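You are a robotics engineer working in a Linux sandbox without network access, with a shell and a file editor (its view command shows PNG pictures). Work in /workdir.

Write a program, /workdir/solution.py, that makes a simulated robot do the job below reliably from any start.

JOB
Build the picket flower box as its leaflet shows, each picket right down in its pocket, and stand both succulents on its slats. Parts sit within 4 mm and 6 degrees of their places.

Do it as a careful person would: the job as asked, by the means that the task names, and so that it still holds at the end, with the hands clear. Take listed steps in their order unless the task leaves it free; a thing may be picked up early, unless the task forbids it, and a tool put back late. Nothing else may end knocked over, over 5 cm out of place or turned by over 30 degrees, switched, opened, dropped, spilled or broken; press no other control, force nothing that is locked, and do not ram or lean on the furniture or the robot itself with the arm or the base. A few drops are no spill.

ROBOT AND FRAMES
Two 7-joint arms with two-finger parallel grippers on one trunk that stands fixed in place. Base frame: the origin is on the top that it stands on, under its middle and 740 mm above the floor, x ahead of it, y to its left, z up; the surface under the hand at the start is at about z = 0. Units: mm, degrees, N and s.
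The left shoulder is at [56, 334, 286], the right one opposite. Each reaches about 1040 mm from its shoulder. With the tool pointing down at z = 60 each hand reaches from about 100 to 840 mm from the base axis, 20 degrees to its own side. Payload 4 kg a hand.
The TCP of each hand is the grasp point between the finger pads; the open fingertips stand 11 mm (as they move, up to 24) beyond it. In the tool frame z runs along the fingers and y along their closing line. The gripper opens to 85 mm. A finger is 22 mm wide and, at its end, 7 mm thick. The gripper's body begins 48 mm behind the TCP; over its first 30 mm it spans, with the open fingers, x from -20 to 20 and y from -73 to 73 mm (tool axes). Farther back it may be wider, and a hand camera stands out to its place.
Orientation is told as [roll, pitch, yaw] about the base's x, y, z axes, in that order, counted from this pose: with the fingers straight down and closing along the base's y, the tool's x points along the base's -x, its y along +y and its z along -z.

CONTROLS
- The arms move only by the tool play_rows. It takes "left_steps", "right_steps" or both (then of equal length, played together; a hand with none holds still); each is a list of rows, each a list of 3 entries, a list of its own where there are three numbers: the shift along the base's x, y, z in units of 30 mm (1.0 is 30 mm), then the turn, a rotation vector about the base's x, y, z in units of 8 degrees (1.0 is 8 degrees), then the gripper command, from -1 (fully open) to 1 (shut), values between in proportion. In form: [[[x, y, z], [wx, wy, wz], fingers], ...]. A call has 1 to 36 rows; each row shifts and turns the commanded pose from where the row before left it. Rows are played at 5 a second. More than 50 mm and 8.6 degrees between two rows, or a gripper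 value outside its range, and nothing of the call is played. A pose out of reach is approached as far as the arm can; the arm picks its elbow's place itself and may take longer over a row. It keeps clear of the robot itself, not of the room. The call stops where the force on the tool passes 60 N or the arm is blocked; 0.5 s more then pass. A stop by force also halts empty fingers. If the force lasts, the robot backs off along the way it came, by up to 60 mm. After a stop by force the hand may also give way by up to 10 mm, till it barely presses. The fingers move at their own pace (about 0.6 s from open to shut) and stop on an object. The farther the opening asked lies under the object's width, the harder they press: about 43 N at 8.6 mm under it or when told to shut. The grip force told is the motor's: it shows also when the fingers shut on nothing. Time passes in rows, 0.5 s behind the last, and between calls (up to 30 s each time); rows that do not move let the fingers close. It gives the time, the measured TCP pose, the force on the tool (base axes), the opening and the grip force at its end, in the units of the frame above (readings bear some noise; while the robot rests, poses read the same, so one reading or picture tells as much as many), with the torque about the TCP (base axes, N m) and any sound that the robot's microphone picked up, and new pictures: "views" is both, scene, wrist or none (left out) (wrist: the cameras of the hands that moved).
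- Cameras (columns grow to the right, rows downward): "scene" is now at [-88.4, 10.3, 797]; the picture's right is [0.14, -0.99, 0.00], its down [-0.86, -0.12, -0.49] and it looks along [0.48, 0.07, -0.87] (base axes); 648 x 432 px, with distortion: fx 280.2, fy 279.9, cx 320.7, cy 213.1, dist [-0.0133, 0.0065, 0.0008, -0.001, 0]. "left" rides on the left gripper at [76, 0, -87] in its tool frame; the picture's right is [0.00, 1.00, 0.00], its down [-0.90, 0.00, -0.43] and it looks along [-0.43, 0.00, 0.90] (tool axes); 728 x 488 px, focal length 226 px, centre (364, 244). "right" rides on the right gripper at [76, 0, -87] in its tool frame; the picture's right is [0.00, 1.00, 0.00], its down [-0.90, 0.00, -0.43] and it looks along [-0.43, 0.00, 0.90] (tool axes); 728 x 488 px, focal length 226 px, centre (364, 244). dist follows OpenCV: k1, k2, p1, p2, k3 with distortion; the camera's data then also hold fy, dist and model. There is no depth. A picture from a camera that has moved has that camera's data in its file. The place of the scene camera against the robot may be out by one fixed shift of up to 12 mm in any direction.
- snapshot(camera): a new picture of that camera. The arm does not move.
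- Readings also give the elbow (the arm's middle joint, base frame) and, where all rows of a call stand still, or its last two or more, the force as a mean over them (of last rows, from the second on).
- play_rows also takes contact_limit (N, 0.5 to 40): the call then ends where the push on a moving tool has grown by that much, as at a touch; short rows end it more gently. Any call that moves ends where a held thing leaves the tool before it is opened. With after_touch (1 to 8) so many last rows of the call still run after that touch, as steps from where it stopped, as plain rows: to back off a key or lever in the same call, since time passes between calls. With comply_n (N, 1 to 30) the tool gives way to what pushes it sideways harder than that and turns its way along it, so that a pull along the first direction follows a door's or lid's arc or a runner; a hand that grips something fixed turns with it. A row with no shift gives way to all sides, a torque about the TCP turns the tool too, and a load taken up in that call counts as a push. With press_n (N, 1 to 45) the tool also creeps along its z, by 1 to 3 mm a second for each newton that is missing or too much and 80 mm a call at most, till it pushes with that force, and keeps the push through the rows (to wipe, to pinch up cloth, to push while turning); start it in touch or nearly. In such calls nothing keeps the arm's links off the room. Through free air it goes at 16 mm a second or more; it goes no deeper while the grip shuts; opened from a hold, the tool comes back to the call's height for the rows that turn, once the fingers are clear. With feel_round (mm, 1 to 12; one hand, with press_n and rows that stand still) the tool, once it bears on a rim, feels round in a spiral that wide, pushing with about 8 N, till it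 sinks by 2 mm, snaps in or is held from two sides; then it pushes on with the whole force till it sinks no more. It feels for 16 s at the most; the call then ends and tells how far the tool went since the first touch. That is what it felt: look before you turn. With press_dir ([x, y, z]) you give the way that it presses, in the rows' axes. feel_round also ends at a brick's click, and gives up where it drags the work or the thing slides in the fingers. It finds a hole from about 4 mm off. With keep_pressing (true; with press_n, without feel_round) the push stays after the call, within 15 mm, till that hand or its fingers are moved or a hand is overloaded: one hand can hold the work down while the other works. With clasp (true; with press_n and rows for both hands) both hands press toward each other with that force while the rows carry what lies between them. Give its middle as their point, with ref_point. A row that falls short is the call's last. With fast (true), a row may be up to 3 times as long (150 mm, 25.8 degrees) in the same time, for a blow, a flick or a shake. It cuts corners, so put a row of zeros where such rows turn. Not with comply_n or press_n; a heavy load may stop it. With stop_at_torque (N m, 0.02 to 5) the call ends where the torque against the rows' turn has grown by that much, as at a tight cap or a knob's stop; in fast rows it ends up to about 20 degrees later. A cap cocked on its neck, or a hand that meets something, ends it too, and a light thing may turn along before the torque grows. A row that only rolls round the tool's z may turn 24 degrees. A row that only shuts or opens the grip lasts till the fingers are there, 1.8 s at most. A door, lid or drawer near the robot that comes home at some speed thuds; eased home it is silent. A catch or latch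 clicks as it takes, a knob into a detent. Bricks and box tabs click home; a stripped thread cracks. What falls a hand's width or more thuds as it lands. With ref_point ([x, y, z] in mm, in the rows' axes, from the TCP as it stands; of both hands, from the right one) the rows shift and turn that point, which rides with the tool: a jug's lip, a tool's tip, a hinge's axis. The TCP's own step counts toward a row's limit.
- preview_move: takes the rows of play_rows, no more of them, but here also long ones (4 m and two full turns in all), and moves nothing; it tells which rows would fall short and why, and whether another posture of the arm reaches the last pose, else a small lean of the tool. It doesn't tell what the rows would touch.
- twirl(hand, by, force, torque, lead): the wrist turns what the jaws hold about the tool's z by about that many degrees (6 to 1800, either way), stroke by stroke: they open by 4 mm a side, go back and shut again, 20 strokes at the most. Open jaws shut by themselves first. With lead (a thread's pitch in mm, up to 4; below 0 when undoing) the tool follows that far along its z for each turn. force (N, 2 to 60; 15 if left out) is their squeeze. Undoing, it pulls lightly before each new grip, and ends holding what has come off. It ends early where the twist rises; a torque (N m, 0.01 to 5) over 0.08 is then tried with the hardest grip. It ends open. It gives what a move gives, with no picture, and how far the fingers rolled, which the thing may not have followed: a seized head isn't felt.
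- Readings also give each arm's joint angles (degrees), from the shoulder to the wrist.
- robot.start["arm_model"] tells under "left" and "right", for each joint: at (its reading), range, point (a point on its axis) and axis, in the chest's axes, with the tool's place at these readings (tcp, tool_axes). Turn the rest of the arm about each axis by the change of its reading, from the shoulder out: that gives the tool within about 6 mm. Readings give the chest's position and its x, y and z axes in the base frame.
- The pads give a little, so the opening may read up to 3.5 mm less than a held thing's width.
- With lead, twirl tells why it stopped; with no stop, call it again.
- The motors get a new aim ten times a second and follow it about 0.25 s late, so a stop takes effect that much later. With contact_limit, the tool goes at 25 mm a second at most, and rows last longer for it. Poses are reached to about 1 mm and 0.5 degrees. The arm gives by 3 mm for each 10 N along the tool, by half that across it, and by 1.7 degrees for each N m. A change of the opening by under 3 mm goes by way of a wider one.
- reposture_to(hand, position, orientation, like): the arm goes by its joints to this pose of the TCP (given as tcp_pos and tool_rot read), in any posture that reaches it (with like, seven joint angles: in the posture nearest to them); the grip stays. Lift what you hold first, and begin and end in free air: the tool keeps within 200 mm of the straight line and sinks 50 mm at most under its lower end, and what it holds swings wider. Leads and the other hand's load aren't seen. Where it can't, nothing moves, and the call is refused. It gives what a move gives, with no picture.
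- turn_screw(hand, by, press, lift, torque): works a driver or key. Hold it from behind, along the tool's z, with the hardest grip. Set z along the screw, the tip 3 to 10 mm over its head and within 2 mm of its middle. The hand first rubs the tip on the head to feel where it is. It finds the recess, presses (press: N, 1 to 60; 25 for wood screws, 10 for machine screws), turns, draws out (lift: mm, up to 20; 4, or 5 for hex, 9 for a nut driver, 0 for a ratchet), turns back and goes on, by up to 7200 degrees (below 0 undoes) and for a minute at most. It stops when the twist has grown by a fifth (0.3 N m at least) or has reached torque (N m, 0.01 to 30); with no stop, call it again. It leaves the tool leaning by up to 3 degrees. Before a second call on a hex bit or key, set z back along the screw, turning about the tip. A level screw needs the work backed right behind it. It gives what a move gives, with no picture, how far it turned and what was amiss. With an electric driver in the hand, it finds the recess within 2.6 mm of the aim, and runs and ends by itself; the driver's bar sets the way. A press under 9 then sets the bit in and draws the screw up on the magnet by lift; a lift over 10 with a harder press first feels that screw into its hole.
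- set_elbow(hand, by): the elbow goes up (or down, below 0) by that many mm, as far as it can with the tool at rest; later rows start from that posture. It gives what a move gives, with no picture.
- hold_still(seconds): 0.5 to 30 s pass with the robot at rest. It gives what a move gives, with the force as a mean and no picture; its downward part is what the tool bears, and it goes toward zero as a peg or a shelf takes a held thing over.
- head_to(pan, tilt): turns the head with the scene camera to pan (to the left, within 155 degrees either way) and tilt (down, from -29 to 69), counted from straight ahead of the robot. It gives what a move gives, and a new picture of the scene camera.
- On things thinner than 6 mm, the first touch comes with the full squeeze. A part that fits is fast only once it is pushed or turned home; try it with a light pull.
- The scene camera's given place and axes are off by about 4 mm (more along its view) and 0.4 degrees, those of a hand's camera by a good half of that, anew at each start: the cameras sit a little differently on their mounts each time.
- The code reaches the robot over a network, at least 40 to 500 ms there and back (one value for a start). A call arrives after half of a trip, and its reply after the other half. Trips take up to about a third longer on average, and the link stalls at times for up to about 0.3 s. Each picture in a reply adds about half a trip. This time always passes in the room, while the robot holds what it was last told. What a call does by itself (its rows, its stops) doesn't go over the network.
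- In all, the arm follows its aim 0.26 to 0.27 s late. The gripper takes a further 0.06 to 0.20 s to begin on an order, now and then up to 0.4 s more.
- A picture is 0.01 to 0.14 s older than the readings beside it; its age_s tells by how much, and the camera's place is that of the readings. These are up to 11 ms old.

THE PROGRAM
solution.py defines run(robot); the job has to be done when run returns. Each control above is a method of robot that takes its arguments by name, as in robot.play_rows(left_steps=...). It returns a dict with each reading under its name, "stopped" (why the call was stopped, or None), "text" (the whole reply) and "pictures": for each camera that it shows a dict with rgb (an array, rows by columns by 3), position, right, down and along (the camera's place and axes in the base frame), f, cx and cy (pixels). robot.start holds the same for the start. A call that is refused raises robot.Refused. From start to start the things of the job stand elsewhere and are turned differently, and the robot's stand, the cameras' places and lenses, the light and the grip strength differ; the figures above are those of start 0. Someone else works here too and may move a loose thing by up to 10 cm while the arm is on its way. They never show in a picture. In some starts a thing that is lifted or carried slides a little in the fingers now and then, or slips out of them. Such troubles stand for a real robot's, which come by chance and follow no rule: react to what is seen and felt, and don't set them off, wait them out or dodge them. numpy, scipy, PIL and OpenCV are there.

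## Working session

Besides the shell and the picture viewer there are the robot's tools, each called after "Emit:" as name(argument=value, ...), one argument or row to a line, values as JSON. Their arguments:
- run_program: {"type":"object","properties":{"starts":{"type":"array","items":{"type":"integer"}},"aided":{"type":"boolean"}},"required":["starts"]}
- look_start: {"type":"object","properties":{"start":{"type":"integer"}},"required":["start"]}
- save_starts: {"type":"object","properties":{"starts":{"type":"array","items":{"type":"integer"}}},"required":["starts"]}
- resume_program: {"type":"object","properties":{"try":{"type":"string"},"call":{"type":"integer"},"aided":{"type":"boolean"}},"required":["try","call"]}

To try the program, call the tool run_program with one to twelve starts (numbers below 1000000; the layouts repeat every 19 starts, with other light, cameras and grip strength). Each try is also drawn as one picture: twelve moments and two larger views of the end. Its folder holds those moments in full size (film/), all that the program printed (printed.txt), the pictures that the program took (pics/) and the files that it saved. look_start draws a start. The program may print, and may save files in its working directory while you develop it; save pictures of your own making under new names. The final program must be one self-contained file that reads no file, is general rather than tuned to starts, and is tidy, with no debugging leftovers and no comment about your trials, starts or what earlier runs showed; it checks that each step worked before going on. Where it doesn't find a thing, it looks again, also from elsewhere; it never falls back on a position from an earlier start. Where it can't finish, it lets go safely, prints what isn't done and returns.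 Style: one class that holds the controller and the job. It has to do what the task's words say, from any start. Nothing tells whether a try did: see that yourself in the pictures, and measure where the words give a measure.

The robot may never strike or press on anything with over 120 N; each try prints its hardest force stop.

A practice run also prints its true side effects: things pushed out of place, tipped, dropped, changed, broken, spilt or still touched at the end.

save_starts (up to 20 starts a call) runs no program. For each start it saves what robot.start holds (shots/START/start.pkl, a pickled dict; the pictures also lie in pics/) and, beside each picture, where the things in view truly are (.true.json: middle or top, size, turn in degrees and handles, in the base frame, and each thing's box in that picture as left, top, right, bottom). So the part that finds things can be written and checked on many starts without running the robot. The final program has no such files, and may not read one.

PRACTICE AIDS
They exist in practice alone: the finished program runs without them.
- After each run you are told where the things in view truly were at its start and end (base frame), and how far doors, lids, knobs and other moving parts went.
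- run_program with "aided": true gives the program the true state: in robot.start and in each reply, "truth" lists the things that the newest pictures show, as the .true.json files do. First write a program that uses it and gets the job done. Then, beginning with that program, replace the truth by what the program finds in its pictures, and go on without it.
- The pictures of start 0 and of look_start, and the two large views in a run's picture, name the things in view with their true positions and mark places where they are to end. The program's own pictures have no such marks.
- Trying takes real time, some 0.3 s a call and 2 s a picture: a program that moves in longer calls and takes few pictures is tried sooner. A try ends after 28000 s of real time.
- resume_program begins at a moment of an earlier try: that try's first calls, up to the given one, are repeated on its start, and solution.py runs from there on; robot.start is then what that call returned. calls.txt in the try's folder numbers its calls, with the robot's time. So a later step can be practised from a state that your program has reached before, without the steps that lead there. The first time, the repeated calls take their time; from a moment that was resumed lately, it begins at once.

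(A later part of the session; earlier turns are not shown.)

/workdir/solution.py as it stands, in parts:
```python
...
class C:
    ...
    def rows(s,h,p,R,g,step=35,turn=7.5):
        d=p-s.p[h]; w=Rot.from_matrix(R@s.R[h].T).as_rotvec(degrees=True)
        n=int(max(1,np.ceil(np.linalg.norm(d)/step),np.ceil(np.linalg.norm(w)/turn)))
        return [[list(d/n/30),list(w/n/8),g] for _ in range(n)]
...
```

Emit:
run_program(
  starts=[1],
  aided=true,
)

```text
start 1: the program crashed; ended at 51 s after 53 calls; force stops 0; side effects: sill slat1 is still touched; picture: runs/004_start1/film.png
truly, at the start (base frame, mm): pot slat middle [280.0, 245.0, 19.0], turned 0.0 degrees; potted succulent middle [179.0, -412.0, 48.0], turned -71.0 degrees; pot slat middle [280.0, 185.0, 19.0], turned 0.0 degrees; potted succulent middle [392.0, -430.0, 48.0], turned 34.0 degrees; tall green picket middle [426.0, 105.0, 97.0], turned -90.0 degrees; tall green picket middle [426.0, -305.0, 97.0], turned -90.0 degrees; bare pine picket middle [368.0, 105.0, 83.0], turned -90.0 degrees; bare pine picket middle [368.0, -305.0, 83.0], turned -90.0 degrees; bare pine picket middle [252.0, 105.0, 83.0], turned -90.0 degrees; bare pine picket middle [310.0, -305.0, 83.0], turned -90.0 degrees; short white picket middle [194.0, 105.0, 70.0], turned -90.0 degrees; short white picket middle [310.0, 105.0, 70.0], turned -90.0 degrees; short white picket middle [194.0, -305.0, 70.0], turned -90.0 degrees; short white picket middle [252.0, -305.0, 70.0], turned -90.0 degrees; flower box leaflet middle [594.0, -97.0, 133.0], turned -90.0 degrees; flower box frame middle [265.0, -100.0, 43.0], turned -90.0 degrees
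truly, at the end (base frame, mm): pot slat middle [258.0, 238.0, 19.0], turned 0.0 degrees; potted succulent middle [179.0, -412.0, 48.0], turned -71.0 degrees; pot slat middle [280.0, 185.0, 19.0], turned 0.0 degrees; potted succulent middle [392.0, -430.0, 48.0], turned 34.0 degrees; tall green picket middle [333.0, -100.0, 107.0], turned -90.0 degrees; tall green picket middle [426.0, -305.0, 97.0], turned -90.0 degrees; bare pine picket middle [368.0, 105.0, 83.0], turned -90.0 degrees; bare pine picket middle [368.0, -305.0, 83.0], turned -90.0 degrees; bare pine picket middle [252.0, 105.0, 83.0], turned -90.0 degrees; bare pine picket middle [310.0, -305.0, 83.0], turned -90.0 degrees; short white picket middle [194.0, 105.0, 70.0], turned -90.0 degrees; short white picket middle [310.0, 105.0, 70.0], turned -90.0 degrees; short white picket middle [194.0, -305.0, 70.0], turned -90.0 degrees; short white picket middle [252.0, -305.0, 70.0], turned -90.0 degrees; flower box frame middle [265.0, -100.0, 43.0], turned -90.0 degrees; picket board middle [310.0, -100.0, 19.0], turned -90.0 degrees
4.0, -305.0, 70.0], 'size': [50.0, 12.0, 116.0], 'yaw': -90.0, 'tilt': 0, 'foot_top_z': [12.0, 128.0]}, {'name': 'short white picket', 'centre': [252.0, -305.0, 70.0], 'size': [50.0, 12.0, 116.0], 'yaw': -90.0, 'tilt': 0, 'foot_top_z': [12.0, 128.0]}, {'name': 'flower box frame', 'centre': [265.0, -100.0, 43.0], 'size': [228.0, 169.0, 62.0], 'yaw': -90.0, 'tilt': 0, 'foot_top_z': [12.0, 74.0]}, {'name': 'picket board', 'centre': [310.0, -100.0, 19.0], 'size': [760.0, 320.0, 38.0], 'yaw': -90.0, 'tilt': 0, 'foot_top_z': [0.0, 38.0]}]
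left to [281. 245. 300.] -> [281.4, 247.2, 298.0] [-0.1, -0.5, -89.9] F [-0.6, 0.4, -0.3] gap 29.6 stop None [-28.3, 62.8, -136.2, 115.1, 42.0, 112.2, 161.2] t 45.1
  elbow [381.4, 519.7, 482.2] [-28.3, 62.8, -136.2, 115.1, 42.0, 112.2, 161.2]
left to [281. 245. 300.] -> [280.9, 245.5, 298.4] [-0.1, -0.3, -111.6] F [-0.4, -0.8, 0.6] gap 44.9 stop None [-22.5, 66.5, -139.9, 115.0, 41.8, 117.5, 175.3] t 46.5
  elbow [408.9, 494.7, 455.8] [-22.5, 66.5, -139.9, 115.0, 41.8, 117.5, 175.3]
left to [281. 245. 150.] -> [279.1, 244.2, 148.1] [-0.2, -0.3, -111.6] F [0.0, 0.5, -0.8] gap 44.9 stop None [-20.4, 82.2, -127.7, 134.8, 56.1, 109.2, 168.5] t 48.1
  elbow [443.9, 490.7, 346.9] [-20.4, 82.2, -127.7, 134.8, 56.1, 109.2, 168.5]
left to [281. 245.  38.] -> [282.6, 242.0, 47.0] [-0.2, -0.3, -111.6] F [-2.2, 0.8, 30.6] gap 46.3 stop None [-22.6, 91.1, -108.8, 142.2, 75.5, 101.9, 170.6] t 49.8
   settle [-1.8  3.1 -8.9] [-6.00e-02 -3.00e-01 -6.84e+01] [-2.0, 1.0, 33.3] 51.2
Traceback (most recent call last):
  File "solution.py", line 69, in run
    c.go(h,[281,245,38]); c.settle(h,[281,245,38],ori(0,0,-180),3); show(h);shot(h,'slat')
                          ~~~~~~~~^^^^^^^^^^^^^^^^^^^^^^^^^^^^^^^^
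  File "solution.py", line 41, in settle
    s.play(h,[[list(e/30),list(w/8),s.g[h]]])
    ~~~~~~^^^^^^^^^^^^^^^^^^^^^^^^^^^^^^^^^^^
  File "solution.py", line 32, in play
    s.st=s.r.play_rows(**{h+'_steps':rows},**k); return s.st
         ~~~~~~~~~~~~~^^^^^^^^^^^^^^^^^^^^^^^^^
Refused: row 1 steps farther than a row can; nothing moved
```

```bash
cd /workdir; grep -v "^\[{" runs/004_start1/printed.txt | grep -v "^right_\|^chest\|^head\|^left_elbow\|^left_joint"| cut -c1-330 | head -80; ls runs/004_start1/pics/*.png | xargs -n1 basename | tr '\n' ' '
```

```text
left to [380.  60. 330.] -> [379.4, 59.2, 329.4] [-0.1, -0.1, 0.0] F [-0.6, 0.2, 0.1] gap 85.0 stop None [29.1, 15.7, -14.9, 84.5, 4.1, 80.1, 135.9] t 1.4
  elbow [159.7, 281.2, 688.6] [29.1, 15.7, -14.9, 84.5, 4.1, 80.1, 135.9]
left to [426. 105. 260.] -> [426.3, 106.8, 260.5] [0.2, 0.0, -89.9] F [-0.4, -0.2, 0.8] gap 29.9 stop None [-6.3, 70.6, -117.2, 91.3, 68.0, 115.1, 175.3] t 4.8
  elbow [451.2, 387.2, 430.3] [-6.3, 70.6, -117.2, 91.3, 68.0, 115.1, 175.3]
   settle [ 0.2 -1.5 -0.6] [-0.2  0.2 -0.1] [0.6, 0.8, 0.0] 5.8
   settle [-0.5 -0.1  0.4] [ 0.2 -0.4 -0.1] [0.4, -0.4, -0.5] 7.6
   settle [-0.2  0.8 -0.3] [-0.2  0.2 -0.1] [0.4, 0.9, 0.2] 9.4
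   settle [ 0.7 -0.4 -0.5] [0.3 0.1 0.4] [-0.2, 0.4, -0.3] 11.2
left to [426. 105. 164.] -> [424.4, 106.1, 165.9] [0.1, -0.3, -90.4] F [0.5, -0.4, 1.0] gap 29.9 stop None [-9.1, 76.5, -108.2, 101.2, 72.8, 104.4, 173.9] t 12.4
   settle [ 1.7 -0.9 -2.6] [0.3 0.1 0.4] [1.4, 0.5, -0.6] 13.4
   settle [-0.4 -0.3  0.3] [-0.3 -0.2 -0.1] [-0.9, -0.1, -0.3] 15.3
   settle [-0.3 -0.4  0.3] [ 0.3  0.1 -0.1] [-0.2, 1.0, 0.9] 17.1
left to [427.3 103.8 161.7] -> [426.2, 105.4, 163.7] [0.1, -0.3, -89.9] F [-0.3, 0.4, 0.0] gap 12.0 stop None [-9.1, 76.6, -107.9, 101.0, 73.1, 104.1, 173.8] t 18.4
clock: 18.4
left_tcp_pos: [426.2, 105.4, 163.7]
left_tool_rot: [0.1, -0.3, -89.9]
left_contact_force: [-0.3, 0.4, 0.0]
left_mean force: [-0.19, -0.05, -0.11]
left_torque: [-0.04, 0.02, 0.01]
left_finger_gap: 12.0
left_grasp_force: 32.2
left joints allow a turn about the tool's z of: [0.0, -360.0]
left to [426. 105. 290.] -> [422.4, 105.7, 289.6] [0.2, -0.3, -89.6] F [-0.6, -0.3, -0.4] gap 12.0 stop None [-5.4, 68.2, -119.4, 88.1, 66.5, 117.6, 175.3] t 20.4
   settle [ 3.8 -0.8  0.6] [ 0.4  0.2 -0.5] [-0.7, 0.6, 0.0] 21.6
left to [ 333.8 -100.   290. ] -> [332.9, -98.6, 290.6] [0.2, -0.3, -89.9] F [0.0, -0.3, -0.9] gap 12.0 stop None [24.2, 61.1, -101.2, 71.1, 65.2, 108.3, 167.6] t 23.9
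left to [ 333.8 -100.   232. ] -> [333.4, -98.8, 232.1] [0.2, -0.4, -90.0] F [-0.5, 0.4, -0.8] gap 12.0 stop None [22.5, 65.9, -99.6, 78.5, 68.0, 103.0, 164.4] t 24.9
   settle [ 0.3 -1.3 -0.4] [ 0.4  0.2 -0. ] [0.3, -0.5, -0.4] 25.9
   settle [-0.4  0.4 -0.6] [-0.2 -0.2 -0. ] [1.1, -0.3, -0.7] 27.6
   settle [1.2 0.2 0.9] [-0.1  0.3 -0.1] [-0.2, 1.0, -0.9] 29.4
   settle [-0.1  0.1  0.2] [ 0.3 -0.3 -0.1] [0.3, -0.3, -0.6] 31.2
  elbow [417.5, 194.5, 463.2] [22.7, 66.0, -99.4, 77.7, 67.7, 103.1, 164.8]
left to [ 334.9 -100.7  226.9] -> [333.9, -99.5, 227.5] [-0.3, -0.3, -90.0] F [-0.1, -0.5, -0.4] gap 12.0 stop None [22.5, 66.3, -99.2, 78.4, 67.8, 102.6, 164.6] t 32.2
left to [ 334.9 -100.7  221.9] -> [333.7, -100.4, 223.2] [-0.3, -0.2, -90.0] F [0.7, 0.1, -0.2] gap 12.0 stop None [22.5, 66.6, -98.9, 78.6, 68.1, 102.2, 164.5] t 33.2
left to [ 334.9 -100.7  216.9] -> [334.2, -100.2, 217.5] [-0.2, -0.3, -90.0] F [-0.6, 0.2, 0.5] gap 12.0 stop None [22.4, 67.0, -98.6, 79.3, 68.4, 101.6, 164.2] t 34.2
left to [ 334.9 -100.7  211.9] -> [334.4, -99.9, 211.7] [-0.3, -0.3, -90.0] F [0.6, 0.2, -0.3] gap 12.0 stop None [22.1, 67.4, -98.3, 79.9, 68.5, 101.1, 164.0] t 35.2
left to [ 334.9 -100.7  206.9] -> [334.3, -100.3, 207.0] [-0.3, -0.2, -90.0] F [-0.8, 0.4, -1.2] gap 12.0 stop None [22.2, 67.7, -97.9, 80.3, 68.8, 100.6, 163.9] t 36.2
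left to [ 334.9 -100.7  201.9] -> [333.7, -100.1, 202.2] [-0.2, -0.2, -90.0] F [0.6, 0.4, 0.0] gap 12.0 stop None [22.0, 68.0, -97.6, 80.9, 69.0, 100.1, 163.5] t 37.2
left to [ 334.9 -100.7  166.9] -> [334.3, -99.5, 173.6] [-0.3, -0.3, -89.9] F [0.8, 0.3, 1.1] gap 12.0 stop stopped in row 9 (left hand): the force on the tool changed by as much as was asked; the commanded pose now lies on the row's line, as far along as the tool got [21.5, 70.5, -96.5, 83.6, 71.0, 97.9, 162.4] t 39.9
clock: 39.9
left_tcp_pos: [334.3, -99.5, 173.6]
left_tool_rot: [-0.3, -0.3, -89.9]
left_contact_force: [0.8, 0.3, 1.1]
left_torque: [-0.02, -0.03, -0.03]
left_finger_gap: 12.0
left_grasp_force: 31.6
left joints allow a turn about the tool's z of: [10.0, -360.0]
stopped in row 9 (left hand): the force on the tool changed by as much as was asked; the commanded pose now lies on the row's line, as far along as the tool got
left to [334.3 -99.5 173.6] -> [334.2, -99.5, 173.6] [-0.3, -0.2, -89.9] F [-0.5, -0.7, 0.5] gap 29.6 stop None [21.5, 70.5, -96.4, 83.6, 71.0, 97.9, 162.3] t 41.2
left to [334.3 -99.5 273.6] -> [333.5, -100.8, 273.1] [-0.3, -0.3, -89.9] F [-0.1, 1.0, 0.7] gap 29.6 stop None [23.9, 62.5, -100.5, 72.7, 65.6, 106.5, 167.1] t 42.4
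left to [281. 245. 300.] -> [281.4, 247.2, 298.0] [-0.1, -0.5, -89.9] F [-0.6, 0.4, -0.3] gap 29.6 stop None [-28.3, 62.8, -136.2, 115.1, 42.0, 112.2, 161.2] t 45.1
  elbow [381.4, 519.7, 482.2] [-28.3, 62.8, -136.2, 115.1, 42.0, 112.2, 161.2]
left to [281. 245. 300.] -> [280.9, 245.5, 298.4] [-0.1, -0.3, -111.6] F [-0.4, -0.8, 0.6] gap 44.9 stop None [-22.5, 66.5, -139.9, 115.0, 41.8, 117.5, 175.3] t 46.5
  elbow [408.9, 494.7, 455.8] [-22.5, 66.5, -139.9, 115.0, 41.8, 117.5, 175.3]
left to [281. 245. 150.] -> [279.1, 244.2, 148.1] [-0.2, -0.3, -111.6] F [0.0, 0.5, -0.8] gap 44.9 stop None [-20.4, 82.2, -127.7, 134.8, 56.1, 109.2, 168.5] t 48.1
  elbow [443.9, 490.7, 346.9] [-20.4, 82.2, -127.7, 134.8, 56.1, 109.2, 168.5]
left to [281. 245.  38.] -> [282.6, 242.0, 47.0] [-0.2, -0.3, -111.6] F [-2.2, 0.8, 30.6] gap 46.3 stop None [-22.6, 91.1, -108.8, 142.2, 75.5, 101.9, 170.6] t 49.8
   settle [-1.8  3.1 -8.9] [-6.00e-02 -3.00e-01 -6.84e+01] [-2.0, 1.0, 33.3] 51.2
Traceback (most recent call last):
  File "solution.py", line 69, in run
    c.go(h,[281,245,38]); c.settle(h,[281,245,38],ori(0,0,-180),3); show(h);shot(h,'slat')
                          ~~~~~~~~^^^^^^^^^^^^^^^^^^^^^^^^^^^^^^^^
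  File "solution.py", line 41, in settle
    s.play(h,[[list(e/30),list(w/8),s.g[h]]])
    ~~~~~~^^^^^^^^^^^^^^^^^^^^^^^^^^^^^^^^^^^
  File "solution.py", line 32, in play
    s.st=s.r.play_rows(**{h+'_steps':rows},**k); return s.st
         ~~~~~~~~~~~~~^^^^^^^^^^^^^^^^^^^^^^^^^
Refused: row 1 steps farther than a row can; nothing moved
000_left.png 000_right.png 000_scene.png 012_left.png 020_left.png 022_left.png 025_left.png 026_right.png 027_scene.png 038_left.png 046_left.png 049_left.png 052_left.png 057_left.png 
```

```bash
cd /workdir; python3 -c "
import cv2,numpy as np
d='runs/004_start1/pics/'
a=[cv2.imread(d+n+'.png') for n in ['012_left','020_left','025_left','038_left','052_left','026_right']]
a=[cv2.resize(x[100:420,214:514],None,fx=2.1,fy=2.1,interpolation=cv2.INTER_CUBIC) for x in a[:5]]+[cv2.resize(a[5][0:320,428:728],None,fx=2.1,fy=2.1)]
cv2.imwrite('/tmp/a.png',np.vstack([np.hstack(a[:3]),np.hstack(a[3:])]))
"
```

```text
(no output)
```

View /tmp/a.png

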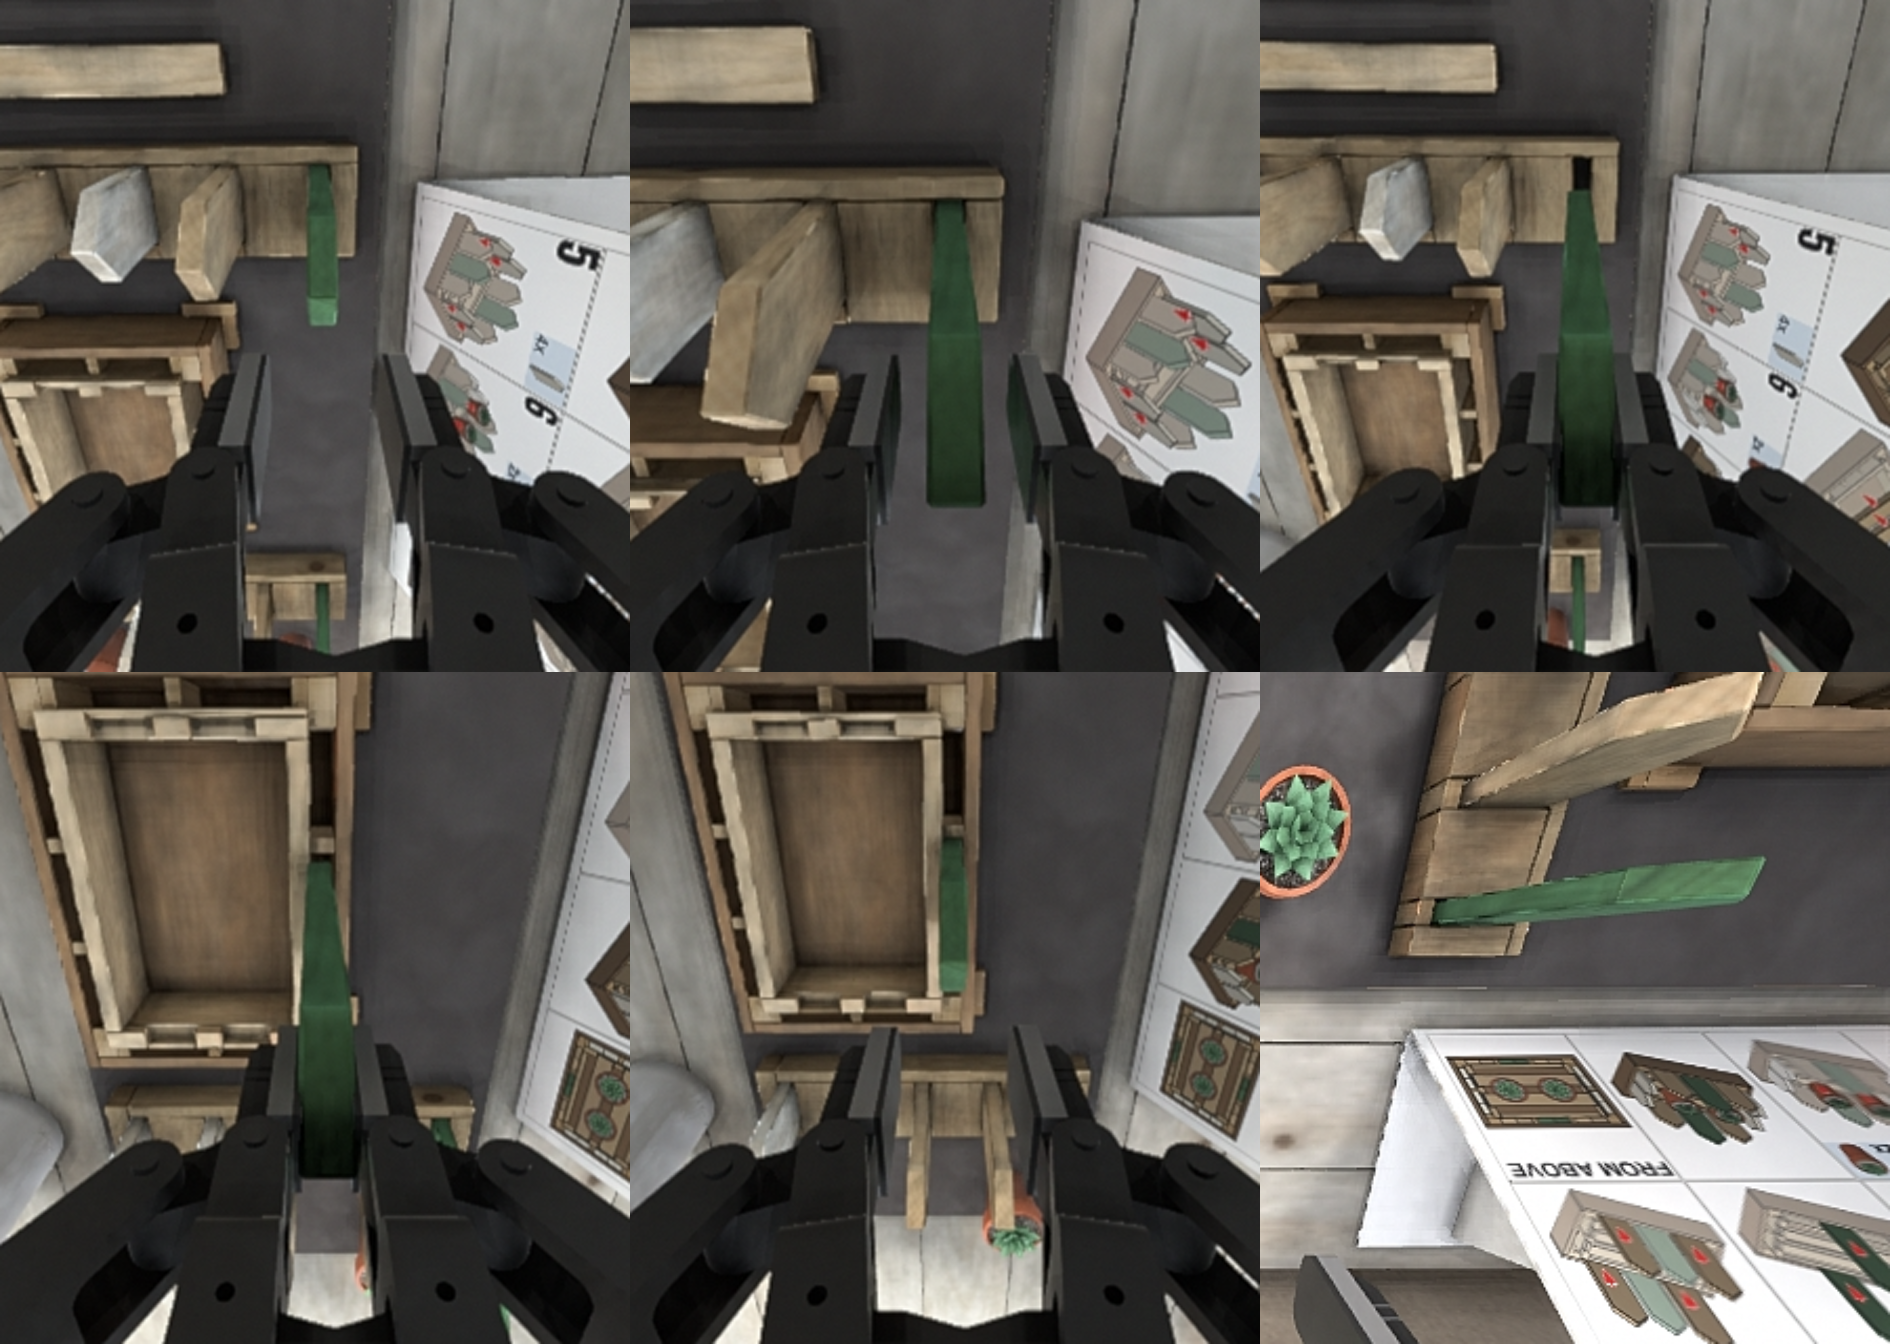

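```bash
cd /workdir; cat > dev/v1.py <<'EOF'
import numpy as np, cv2, pickle
from scipy.spatial.transform import Rotation as Rot
R0=np.diag([-1.,1,-1])
def ori(roll=0,pitch=0,yaw=0):
    return Rot.from_euler('xyz',[roll,pitch,yaw],degrees=True).as_matrix()@R0
def G(gap): return float(np.clip(1-2*gap/85,-1,1))
SIDE={'left':1,'right':-1}
class J:
    def __init__(s,robot):
        s.r=robot; s.st=robot.start; s.g={'left':-1.,'right':-1.}; s.log=[]; s.truth=[]
    def pose(s,h): return np.array(s.st[h+'_tcp_pos'],float),ori(*s.st[h+'_tool_rot'])
    def play(s,h,rows,**k):
        for i in range(0,len(rows),36):
            s.st=s.r.play_rows(**{h+'_steps':rows[i:i+36]},**k)
            extra=[l for l in s.st['text'].split('\n') if not l.startswith(('left_','right_','clock','chest','head','left joints','right joints'))]
            if extra: print('   !!',s.st['clock'],extra)
            if s.st['stopped']: break
        return s.st['stopped']
    def go(s,h,p=None,R=None,gap=None,step=35,say=False,**k):
        q,Q=s.pose(h); p=q if p is None else np.array(p,float); R=Q if R is None else R
        if gap is not None: s.g[h]=G(gap)
        d=p-q; w=Rot.from_matrix(R@Q.T).as_rotvec(degrees=True)
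        if abs(w[2])>30 and R[2,2]<-0.95:
            yaw=np.degrees(np.arctan2(*(R@Q.T)[[1,0],0])); az=lambda v:np.degrees(np.arctan2(v[1]-330*SIDE[h],v[0]-60))
            q7=s.st[h+'_joint angles'][6]-SIDE[h]*(yaw-az(p)+az(q))
            yaw+=360*SIDE[h]*np.round(q7/360); w=np.array([0,0,yaw])
        n=int(max(1,np.ceil(np.linalg.norm(d)/step),np.ceil(np.linalg.norm(w)/8)))
        f=np.ones(n) if n<3 else np.r_[.4,.75,np.ones(n-2),.7,.35]
        f=f/f.sum()
        r=s.play(h,[[list(d*a/30),list(w*a/8),s.g[h]] for a in f],**k)
        if say: print(h,'to',p.round(1),'->',s.st[h+'_tcp_pos'],s.st[h+'_tool_rot'],'F',s.st[h+'_contact_force'],'gap',s.st[h+'_finger_gap'],'elbow',s.st[h+'_elbow'],'q',s.st[h+'_joint angles'],'t',s.st['clock'])
        return r
    def shot(s,cam,tag):
        st=s.r.snapshot(camera=cam); s.truth=st.get('truth',[])
        p={k:v for k,v in st['pictures'][cam].items()}
        s.log.append(dict(tag=tag,cam=cam,pic=p,truth=s.truth,st={k:v for k,v in s.st.items() if k not in('pictures','truth')}))
    def near(s,name,p):
        c=[t for t in s.truth if name in t['name']]
        return min(c,key=lambda t:np.linalg.norm(np.array(t['centre'])[:len(p)]-p)) if c else None
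    def tell(s,name,h,what):
        t=s.near(name,s.pose(h)[0]); print('  ',what,s.st['clock'],'tcp',s.st[h+'_tcp_pos'],'gap',s.st[h+'_finger_gap'],t and (t['centre'],t['yaw'],t['tilt']))
    def aim(s,h,target,R,off,tol=0.35,n=5):
        errs=[]
        for i in range(n):
            q,Q=s.pose(h); e=target-(q+Q@off); w=Rot.from_matrix(R@Q.T).as_rotvec(degrees=True); errs.append(e.round(1).tolist())
            if np.abs(e[:2]).max()<tol and abs(e[2])<1 and np.abs(w).max()<0.6: break
            if np.abs(w).max()>0.6: s.go(h,target-R@off,R,step=10)
            else: s.go(h,q+e*(0.6 if np.linalg.norm(e)<1.5 else 1),Q,step=10)
        print('   aim',errs)
    def grip(s,h,gap):
        s.g[h]=G(gap); s.play(h,[[[0,0,0],[0,0,0],s.g[h]]]*2)
    def drop_in(s,h,spot,R,off,rim,floor,dirs):
        for d in dirs:
            s.aim(h,np.r_[spot+d,rim+3],R,off)
            q,Q=s.pose(h); z=(q+Q@off)[2]
            stop=s.go(h,q-[0,0,z-rim+4],Q,step=1.5,contact_limit=5)
            q,Q=s.pose(h); f=q+Q@off
            print('   probe',d,(f-np.r_[spot,rim]).round(1),s.st[h+'_contact_force'],s.st[h+'_torque'],bool(stop))
            if f[2]<rim-2.2 and s.st[h+'_contact_force'][2]<4: break
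            s.go(h,q+[0,0,4],Q)
        else: return False
        q,Q=s.pose(h); z=(q+Q@off)[2]
        if z-floor>6: s.go(h,q-[0,0,z-floor-3],Q,step=5,contact_limit=12)
        q,Q=s.pose(h); z=(q+Q@off)[2]
        s.go(h,q-[0,0,z-floor+3],Q,step=1.5,contact_limit=4)
        q,Q=s.pose(h); print('   down',(q+Q@off-np.r_[spot,floor]).round(1),s.st[h+'_contact_force'])
        return True
    def park(s,h):
        q,Q=s.pose(h); s.go(h,[q[0],q[1],max(q[2],280)])
        s.go(h,[380,s.F[1]+SIDE[h]*290,330],ori(0,0,180),say=True)
    def picket(s,h,slot,L,name,spot,yaw):
        sd=SIDE[h]; R=ori(0,0,-90*sd); P=s.F+[-71+58*slot,205*sd]; zg=12+L-18
        print(name,h,slot)
        s.go(h,[*P,max(270,s.pose(h)[0][2])],R,gap=30,say=True); s.go(h,[*P,zg+60],R); s.shot(h,'rack'); s.tell(name,h,'rack')
        s.go(h,[*P,zg],R,step=20); s.aim(h,np.r_[P,zg],R,np.zeros(3),0.7,3); s.grip(h,0)
        q,Q=s.pose(h); off=R.T@(np.r_[P,12]-q); off[1]=0; s.shot(h,'grasped')
        s.go(h,q+[0,0,40],step=10); s.go(h,[*P,205+L-18],step=25)
        if s.st[h+'_finger_gap']<9: s.shot(h,'lost'); s.shot('scene','lost'); print('LOST',s.truth); return
        R=ori(0,0,yaw); spot=s.F+spot
        s.go(h,[*spot,205+L-18],R,say=True); s.go(h,[*spot,84+L-18],R,step=25); s.shot(h,'hover'); s.tell(name,h,'hover')
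        if s.st[h+'_finger_gap']<9: s.shot('scene','lost'); print('LOST',s.truth); s.go(h,[*spot,280]); return
        t=s.near(name,s.pose(h)[0]); q,Q=s.pose(h); dz=t['centre'][2]-L/2-(q+Q@off)[2]
        if abs(dz)>1.5: print('   SLID',dz); off[2]-=dz
        u=Q[:2,0]; v=Q[:2,1]
        ok=s.drop_in(h,spot,R,off,64,22,[0*u,u*1.1,-u*1.1,v*.9,-v*.9,u*2.2,-u*2.2])
        s.grip(h,30); s.go(h,s.pose(h)[0]+[0,0,50],step=20); s.go(h,[*spot,270]); s.shot(h,'placed'); s.tell(name,h,'placed')
    def slat(s,y,x):
        h='left'; R=ori(0,0,180); print('slat')
        s.go(h,[s.F[0]+16,s.F[1]+y,270],R,gap=50,say=True); s.shot(h,'slat_far')
        t=s.near('slat',np.array([s.F[0]+16,s.F[1]+y,19])); s.tell('slat',h,'far')
        for k in range(3):
            c=np.array(t['centre']); yaw=(t['yaw']+90)%180-90; R=ori(0,0,180+yaw)
            gx=s.F[0]+16; P=np.array([gx,c[1]+(gx-c[0])*np.tan(np.radians(yaw))])
            s.go(h,[*P,80],R,gap=40,say=True); s.shot(h,'slat_near'); t=s.near('slat',c); s.tell('slat',h,'near')
            if np.linalg.norm(t['centre']-c)<2: break
            print('   MOVED'); s.go(h,[*P,270])
        s.go(h,[*P,39],R,step=12,contact_limit=8); s.grip(h,0); s.shot(h,'slat_grasped'); s.tell('slat',h,'grasped')
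        q,Q=s.pose(h); off=Q.T@(c-[0,0,7]-q); off[1]=0
        s.go(h,[*P,270],step=25)
        R=ori(0,0,-90); spot=s.F+[x,0]
        s.go(h,[*spot,270],R,say=True); s.go(h,np.r_[spot,84]-R@off,R,step=25); s.shot(h,'slat_hover'); s.tell('slat',h,'hover')
        if s.st[h+'_finger_gap']<20: s.shot('scene','lost'); print('LOST',s.truth); s.go(h,[*spot,280]); return
        q,Q=s.pose(h); u=Q[:2,0]; v=Q[:2,1]
        s.drop_in(h,spot,R,off,74,66,[0*u,u*1.3,-u*1.3,v*1.2,-v*1.2,u*2.6,-u*2.6])
        s.grip(h,34); s.go(h,s.pose(h)[0]+[0,0,30],step=10); s.go(h,[*spot,200]); s.shot(h,'slat_placed'); s.tell('slat',h,'placed'); s.go(h,[*spot,270])
    def pot(s,y):
        h='right'; R=ori(0,0,-180); print('pot')
        s.go(h,[300,s.F[1]-340,300],R,gap=85,say=True); s.shot(h,'pot_far')
        c=[t for t in s.truth if 'succ' in t['name'] and t['centre'][2]<60 and t['tilt']<10]
        if not c: return
        t=c[0]
        for k in range(3):
            c=np.array(t['centre']); R=ori(0,0,-90)
            s.go(h,[*c[:2],270],R,say=True); s.go(h,[*c[:2],130],R); s.shot(h,'pot_near'); t=s.near('succ',c); s.tell('succ',h,'near')
            if np.linalg.norm(t['centre']-c)<2: break
            print('   MOVED'); s.go(h,[*c[:2],270])
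        s.go(h,[*c[:2],12+58],R,step=12,contact_limit=8); s.grip(h,0); s.shot(h,'pot_grasped'); s.tell('succ',h,'grasped')
        s.go(h,[*c[:2],280],step=25); R=ori(0,0,-180); spot=s.F+[0,y]
        s.go(h,[*spot,280],R,say=True); s.go(h,[*spot,80+58+15],R,step=20); s.shot(h,'pot_hover'); s.tell('succ',h,'hover')
        if s.st[h+'_finger_gap']<20: s.shot('scene','lost'); print('LOST',s.truth); s.go(h,[*spot,280]); return
        s.go(h,[*spot,80+52],R,step=2,contact_limit=4,say=True); s.grip(h,64); s.go(h,[*spot,280],step=20); s.shot(h,'pot_placed'); s.tell('succ',h,'placed')
    def run(s):
        T=s.r.start['truth']; g=[t['centre'] for t in T if 'green' in t['name']]
        s.F=np.mean(g,0)[:2]-[161,0]
        s.park('right'); s.park('left'); s.shot('scene','parked')
        for h in ('right','left'):
            for yaw,dx,dy in ((180,-20,0),(-90*SIDE[h],0,-10*SIDE[h])):
                s.go(h,[s.F[0]+dx,s.F[1]+dy,270],ori(0,0,yaw),say=True); s.go(h,[s.F[0]+dx,s.F[1]+dy,150]); s.shot(h,'calib'); s.go(h,[s.F[0]+dx,s.F[1]+dy,270])
            if h=='right': s.park(h)
        s.slat(345,23); s.slat(285,-23)
        s.picket('left',4,170,'green',[68.8,0],-90); s.park('left')
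        s.picket('right',4,170,'green',[-68.8,0],90)
        s.picket('right',3,142,'pine',[68.8,-58.6],90); s.picket('right',2,142,'pine',[-68.8,-58.6],90); s.park('right')
        s.picket('left',3,142,'pine',[68.8,58.6],-90); s.picket('left',1,142,'pine',[-68.8,58.6],-90)
        s.picket('left',2,116,'white',[-29.3,98.3],180); s.picket('left',0,116,'white',[29.3,98.3],180); s.park('left')
        s.picket('right',1,116,'white',[-29.3,-98.3],180); s.picket('right',0,116,'white',[29.3,-98.3],180)
        s.pot(40); s.pot(-40); s.park('right'); s.shot('scene','end')
def run(robot):
    j=J(robot)
    try: j.run()
    finally:
        for l in j.log: l['pic']['rgb']=cv2.imencode('.png',l['pic']['rgb'])[1]
        pickle.dump(j.log,open('log.pkl','wb'))
EOF
cp dev/v1.py solution.py
```

```text
(no output)
```

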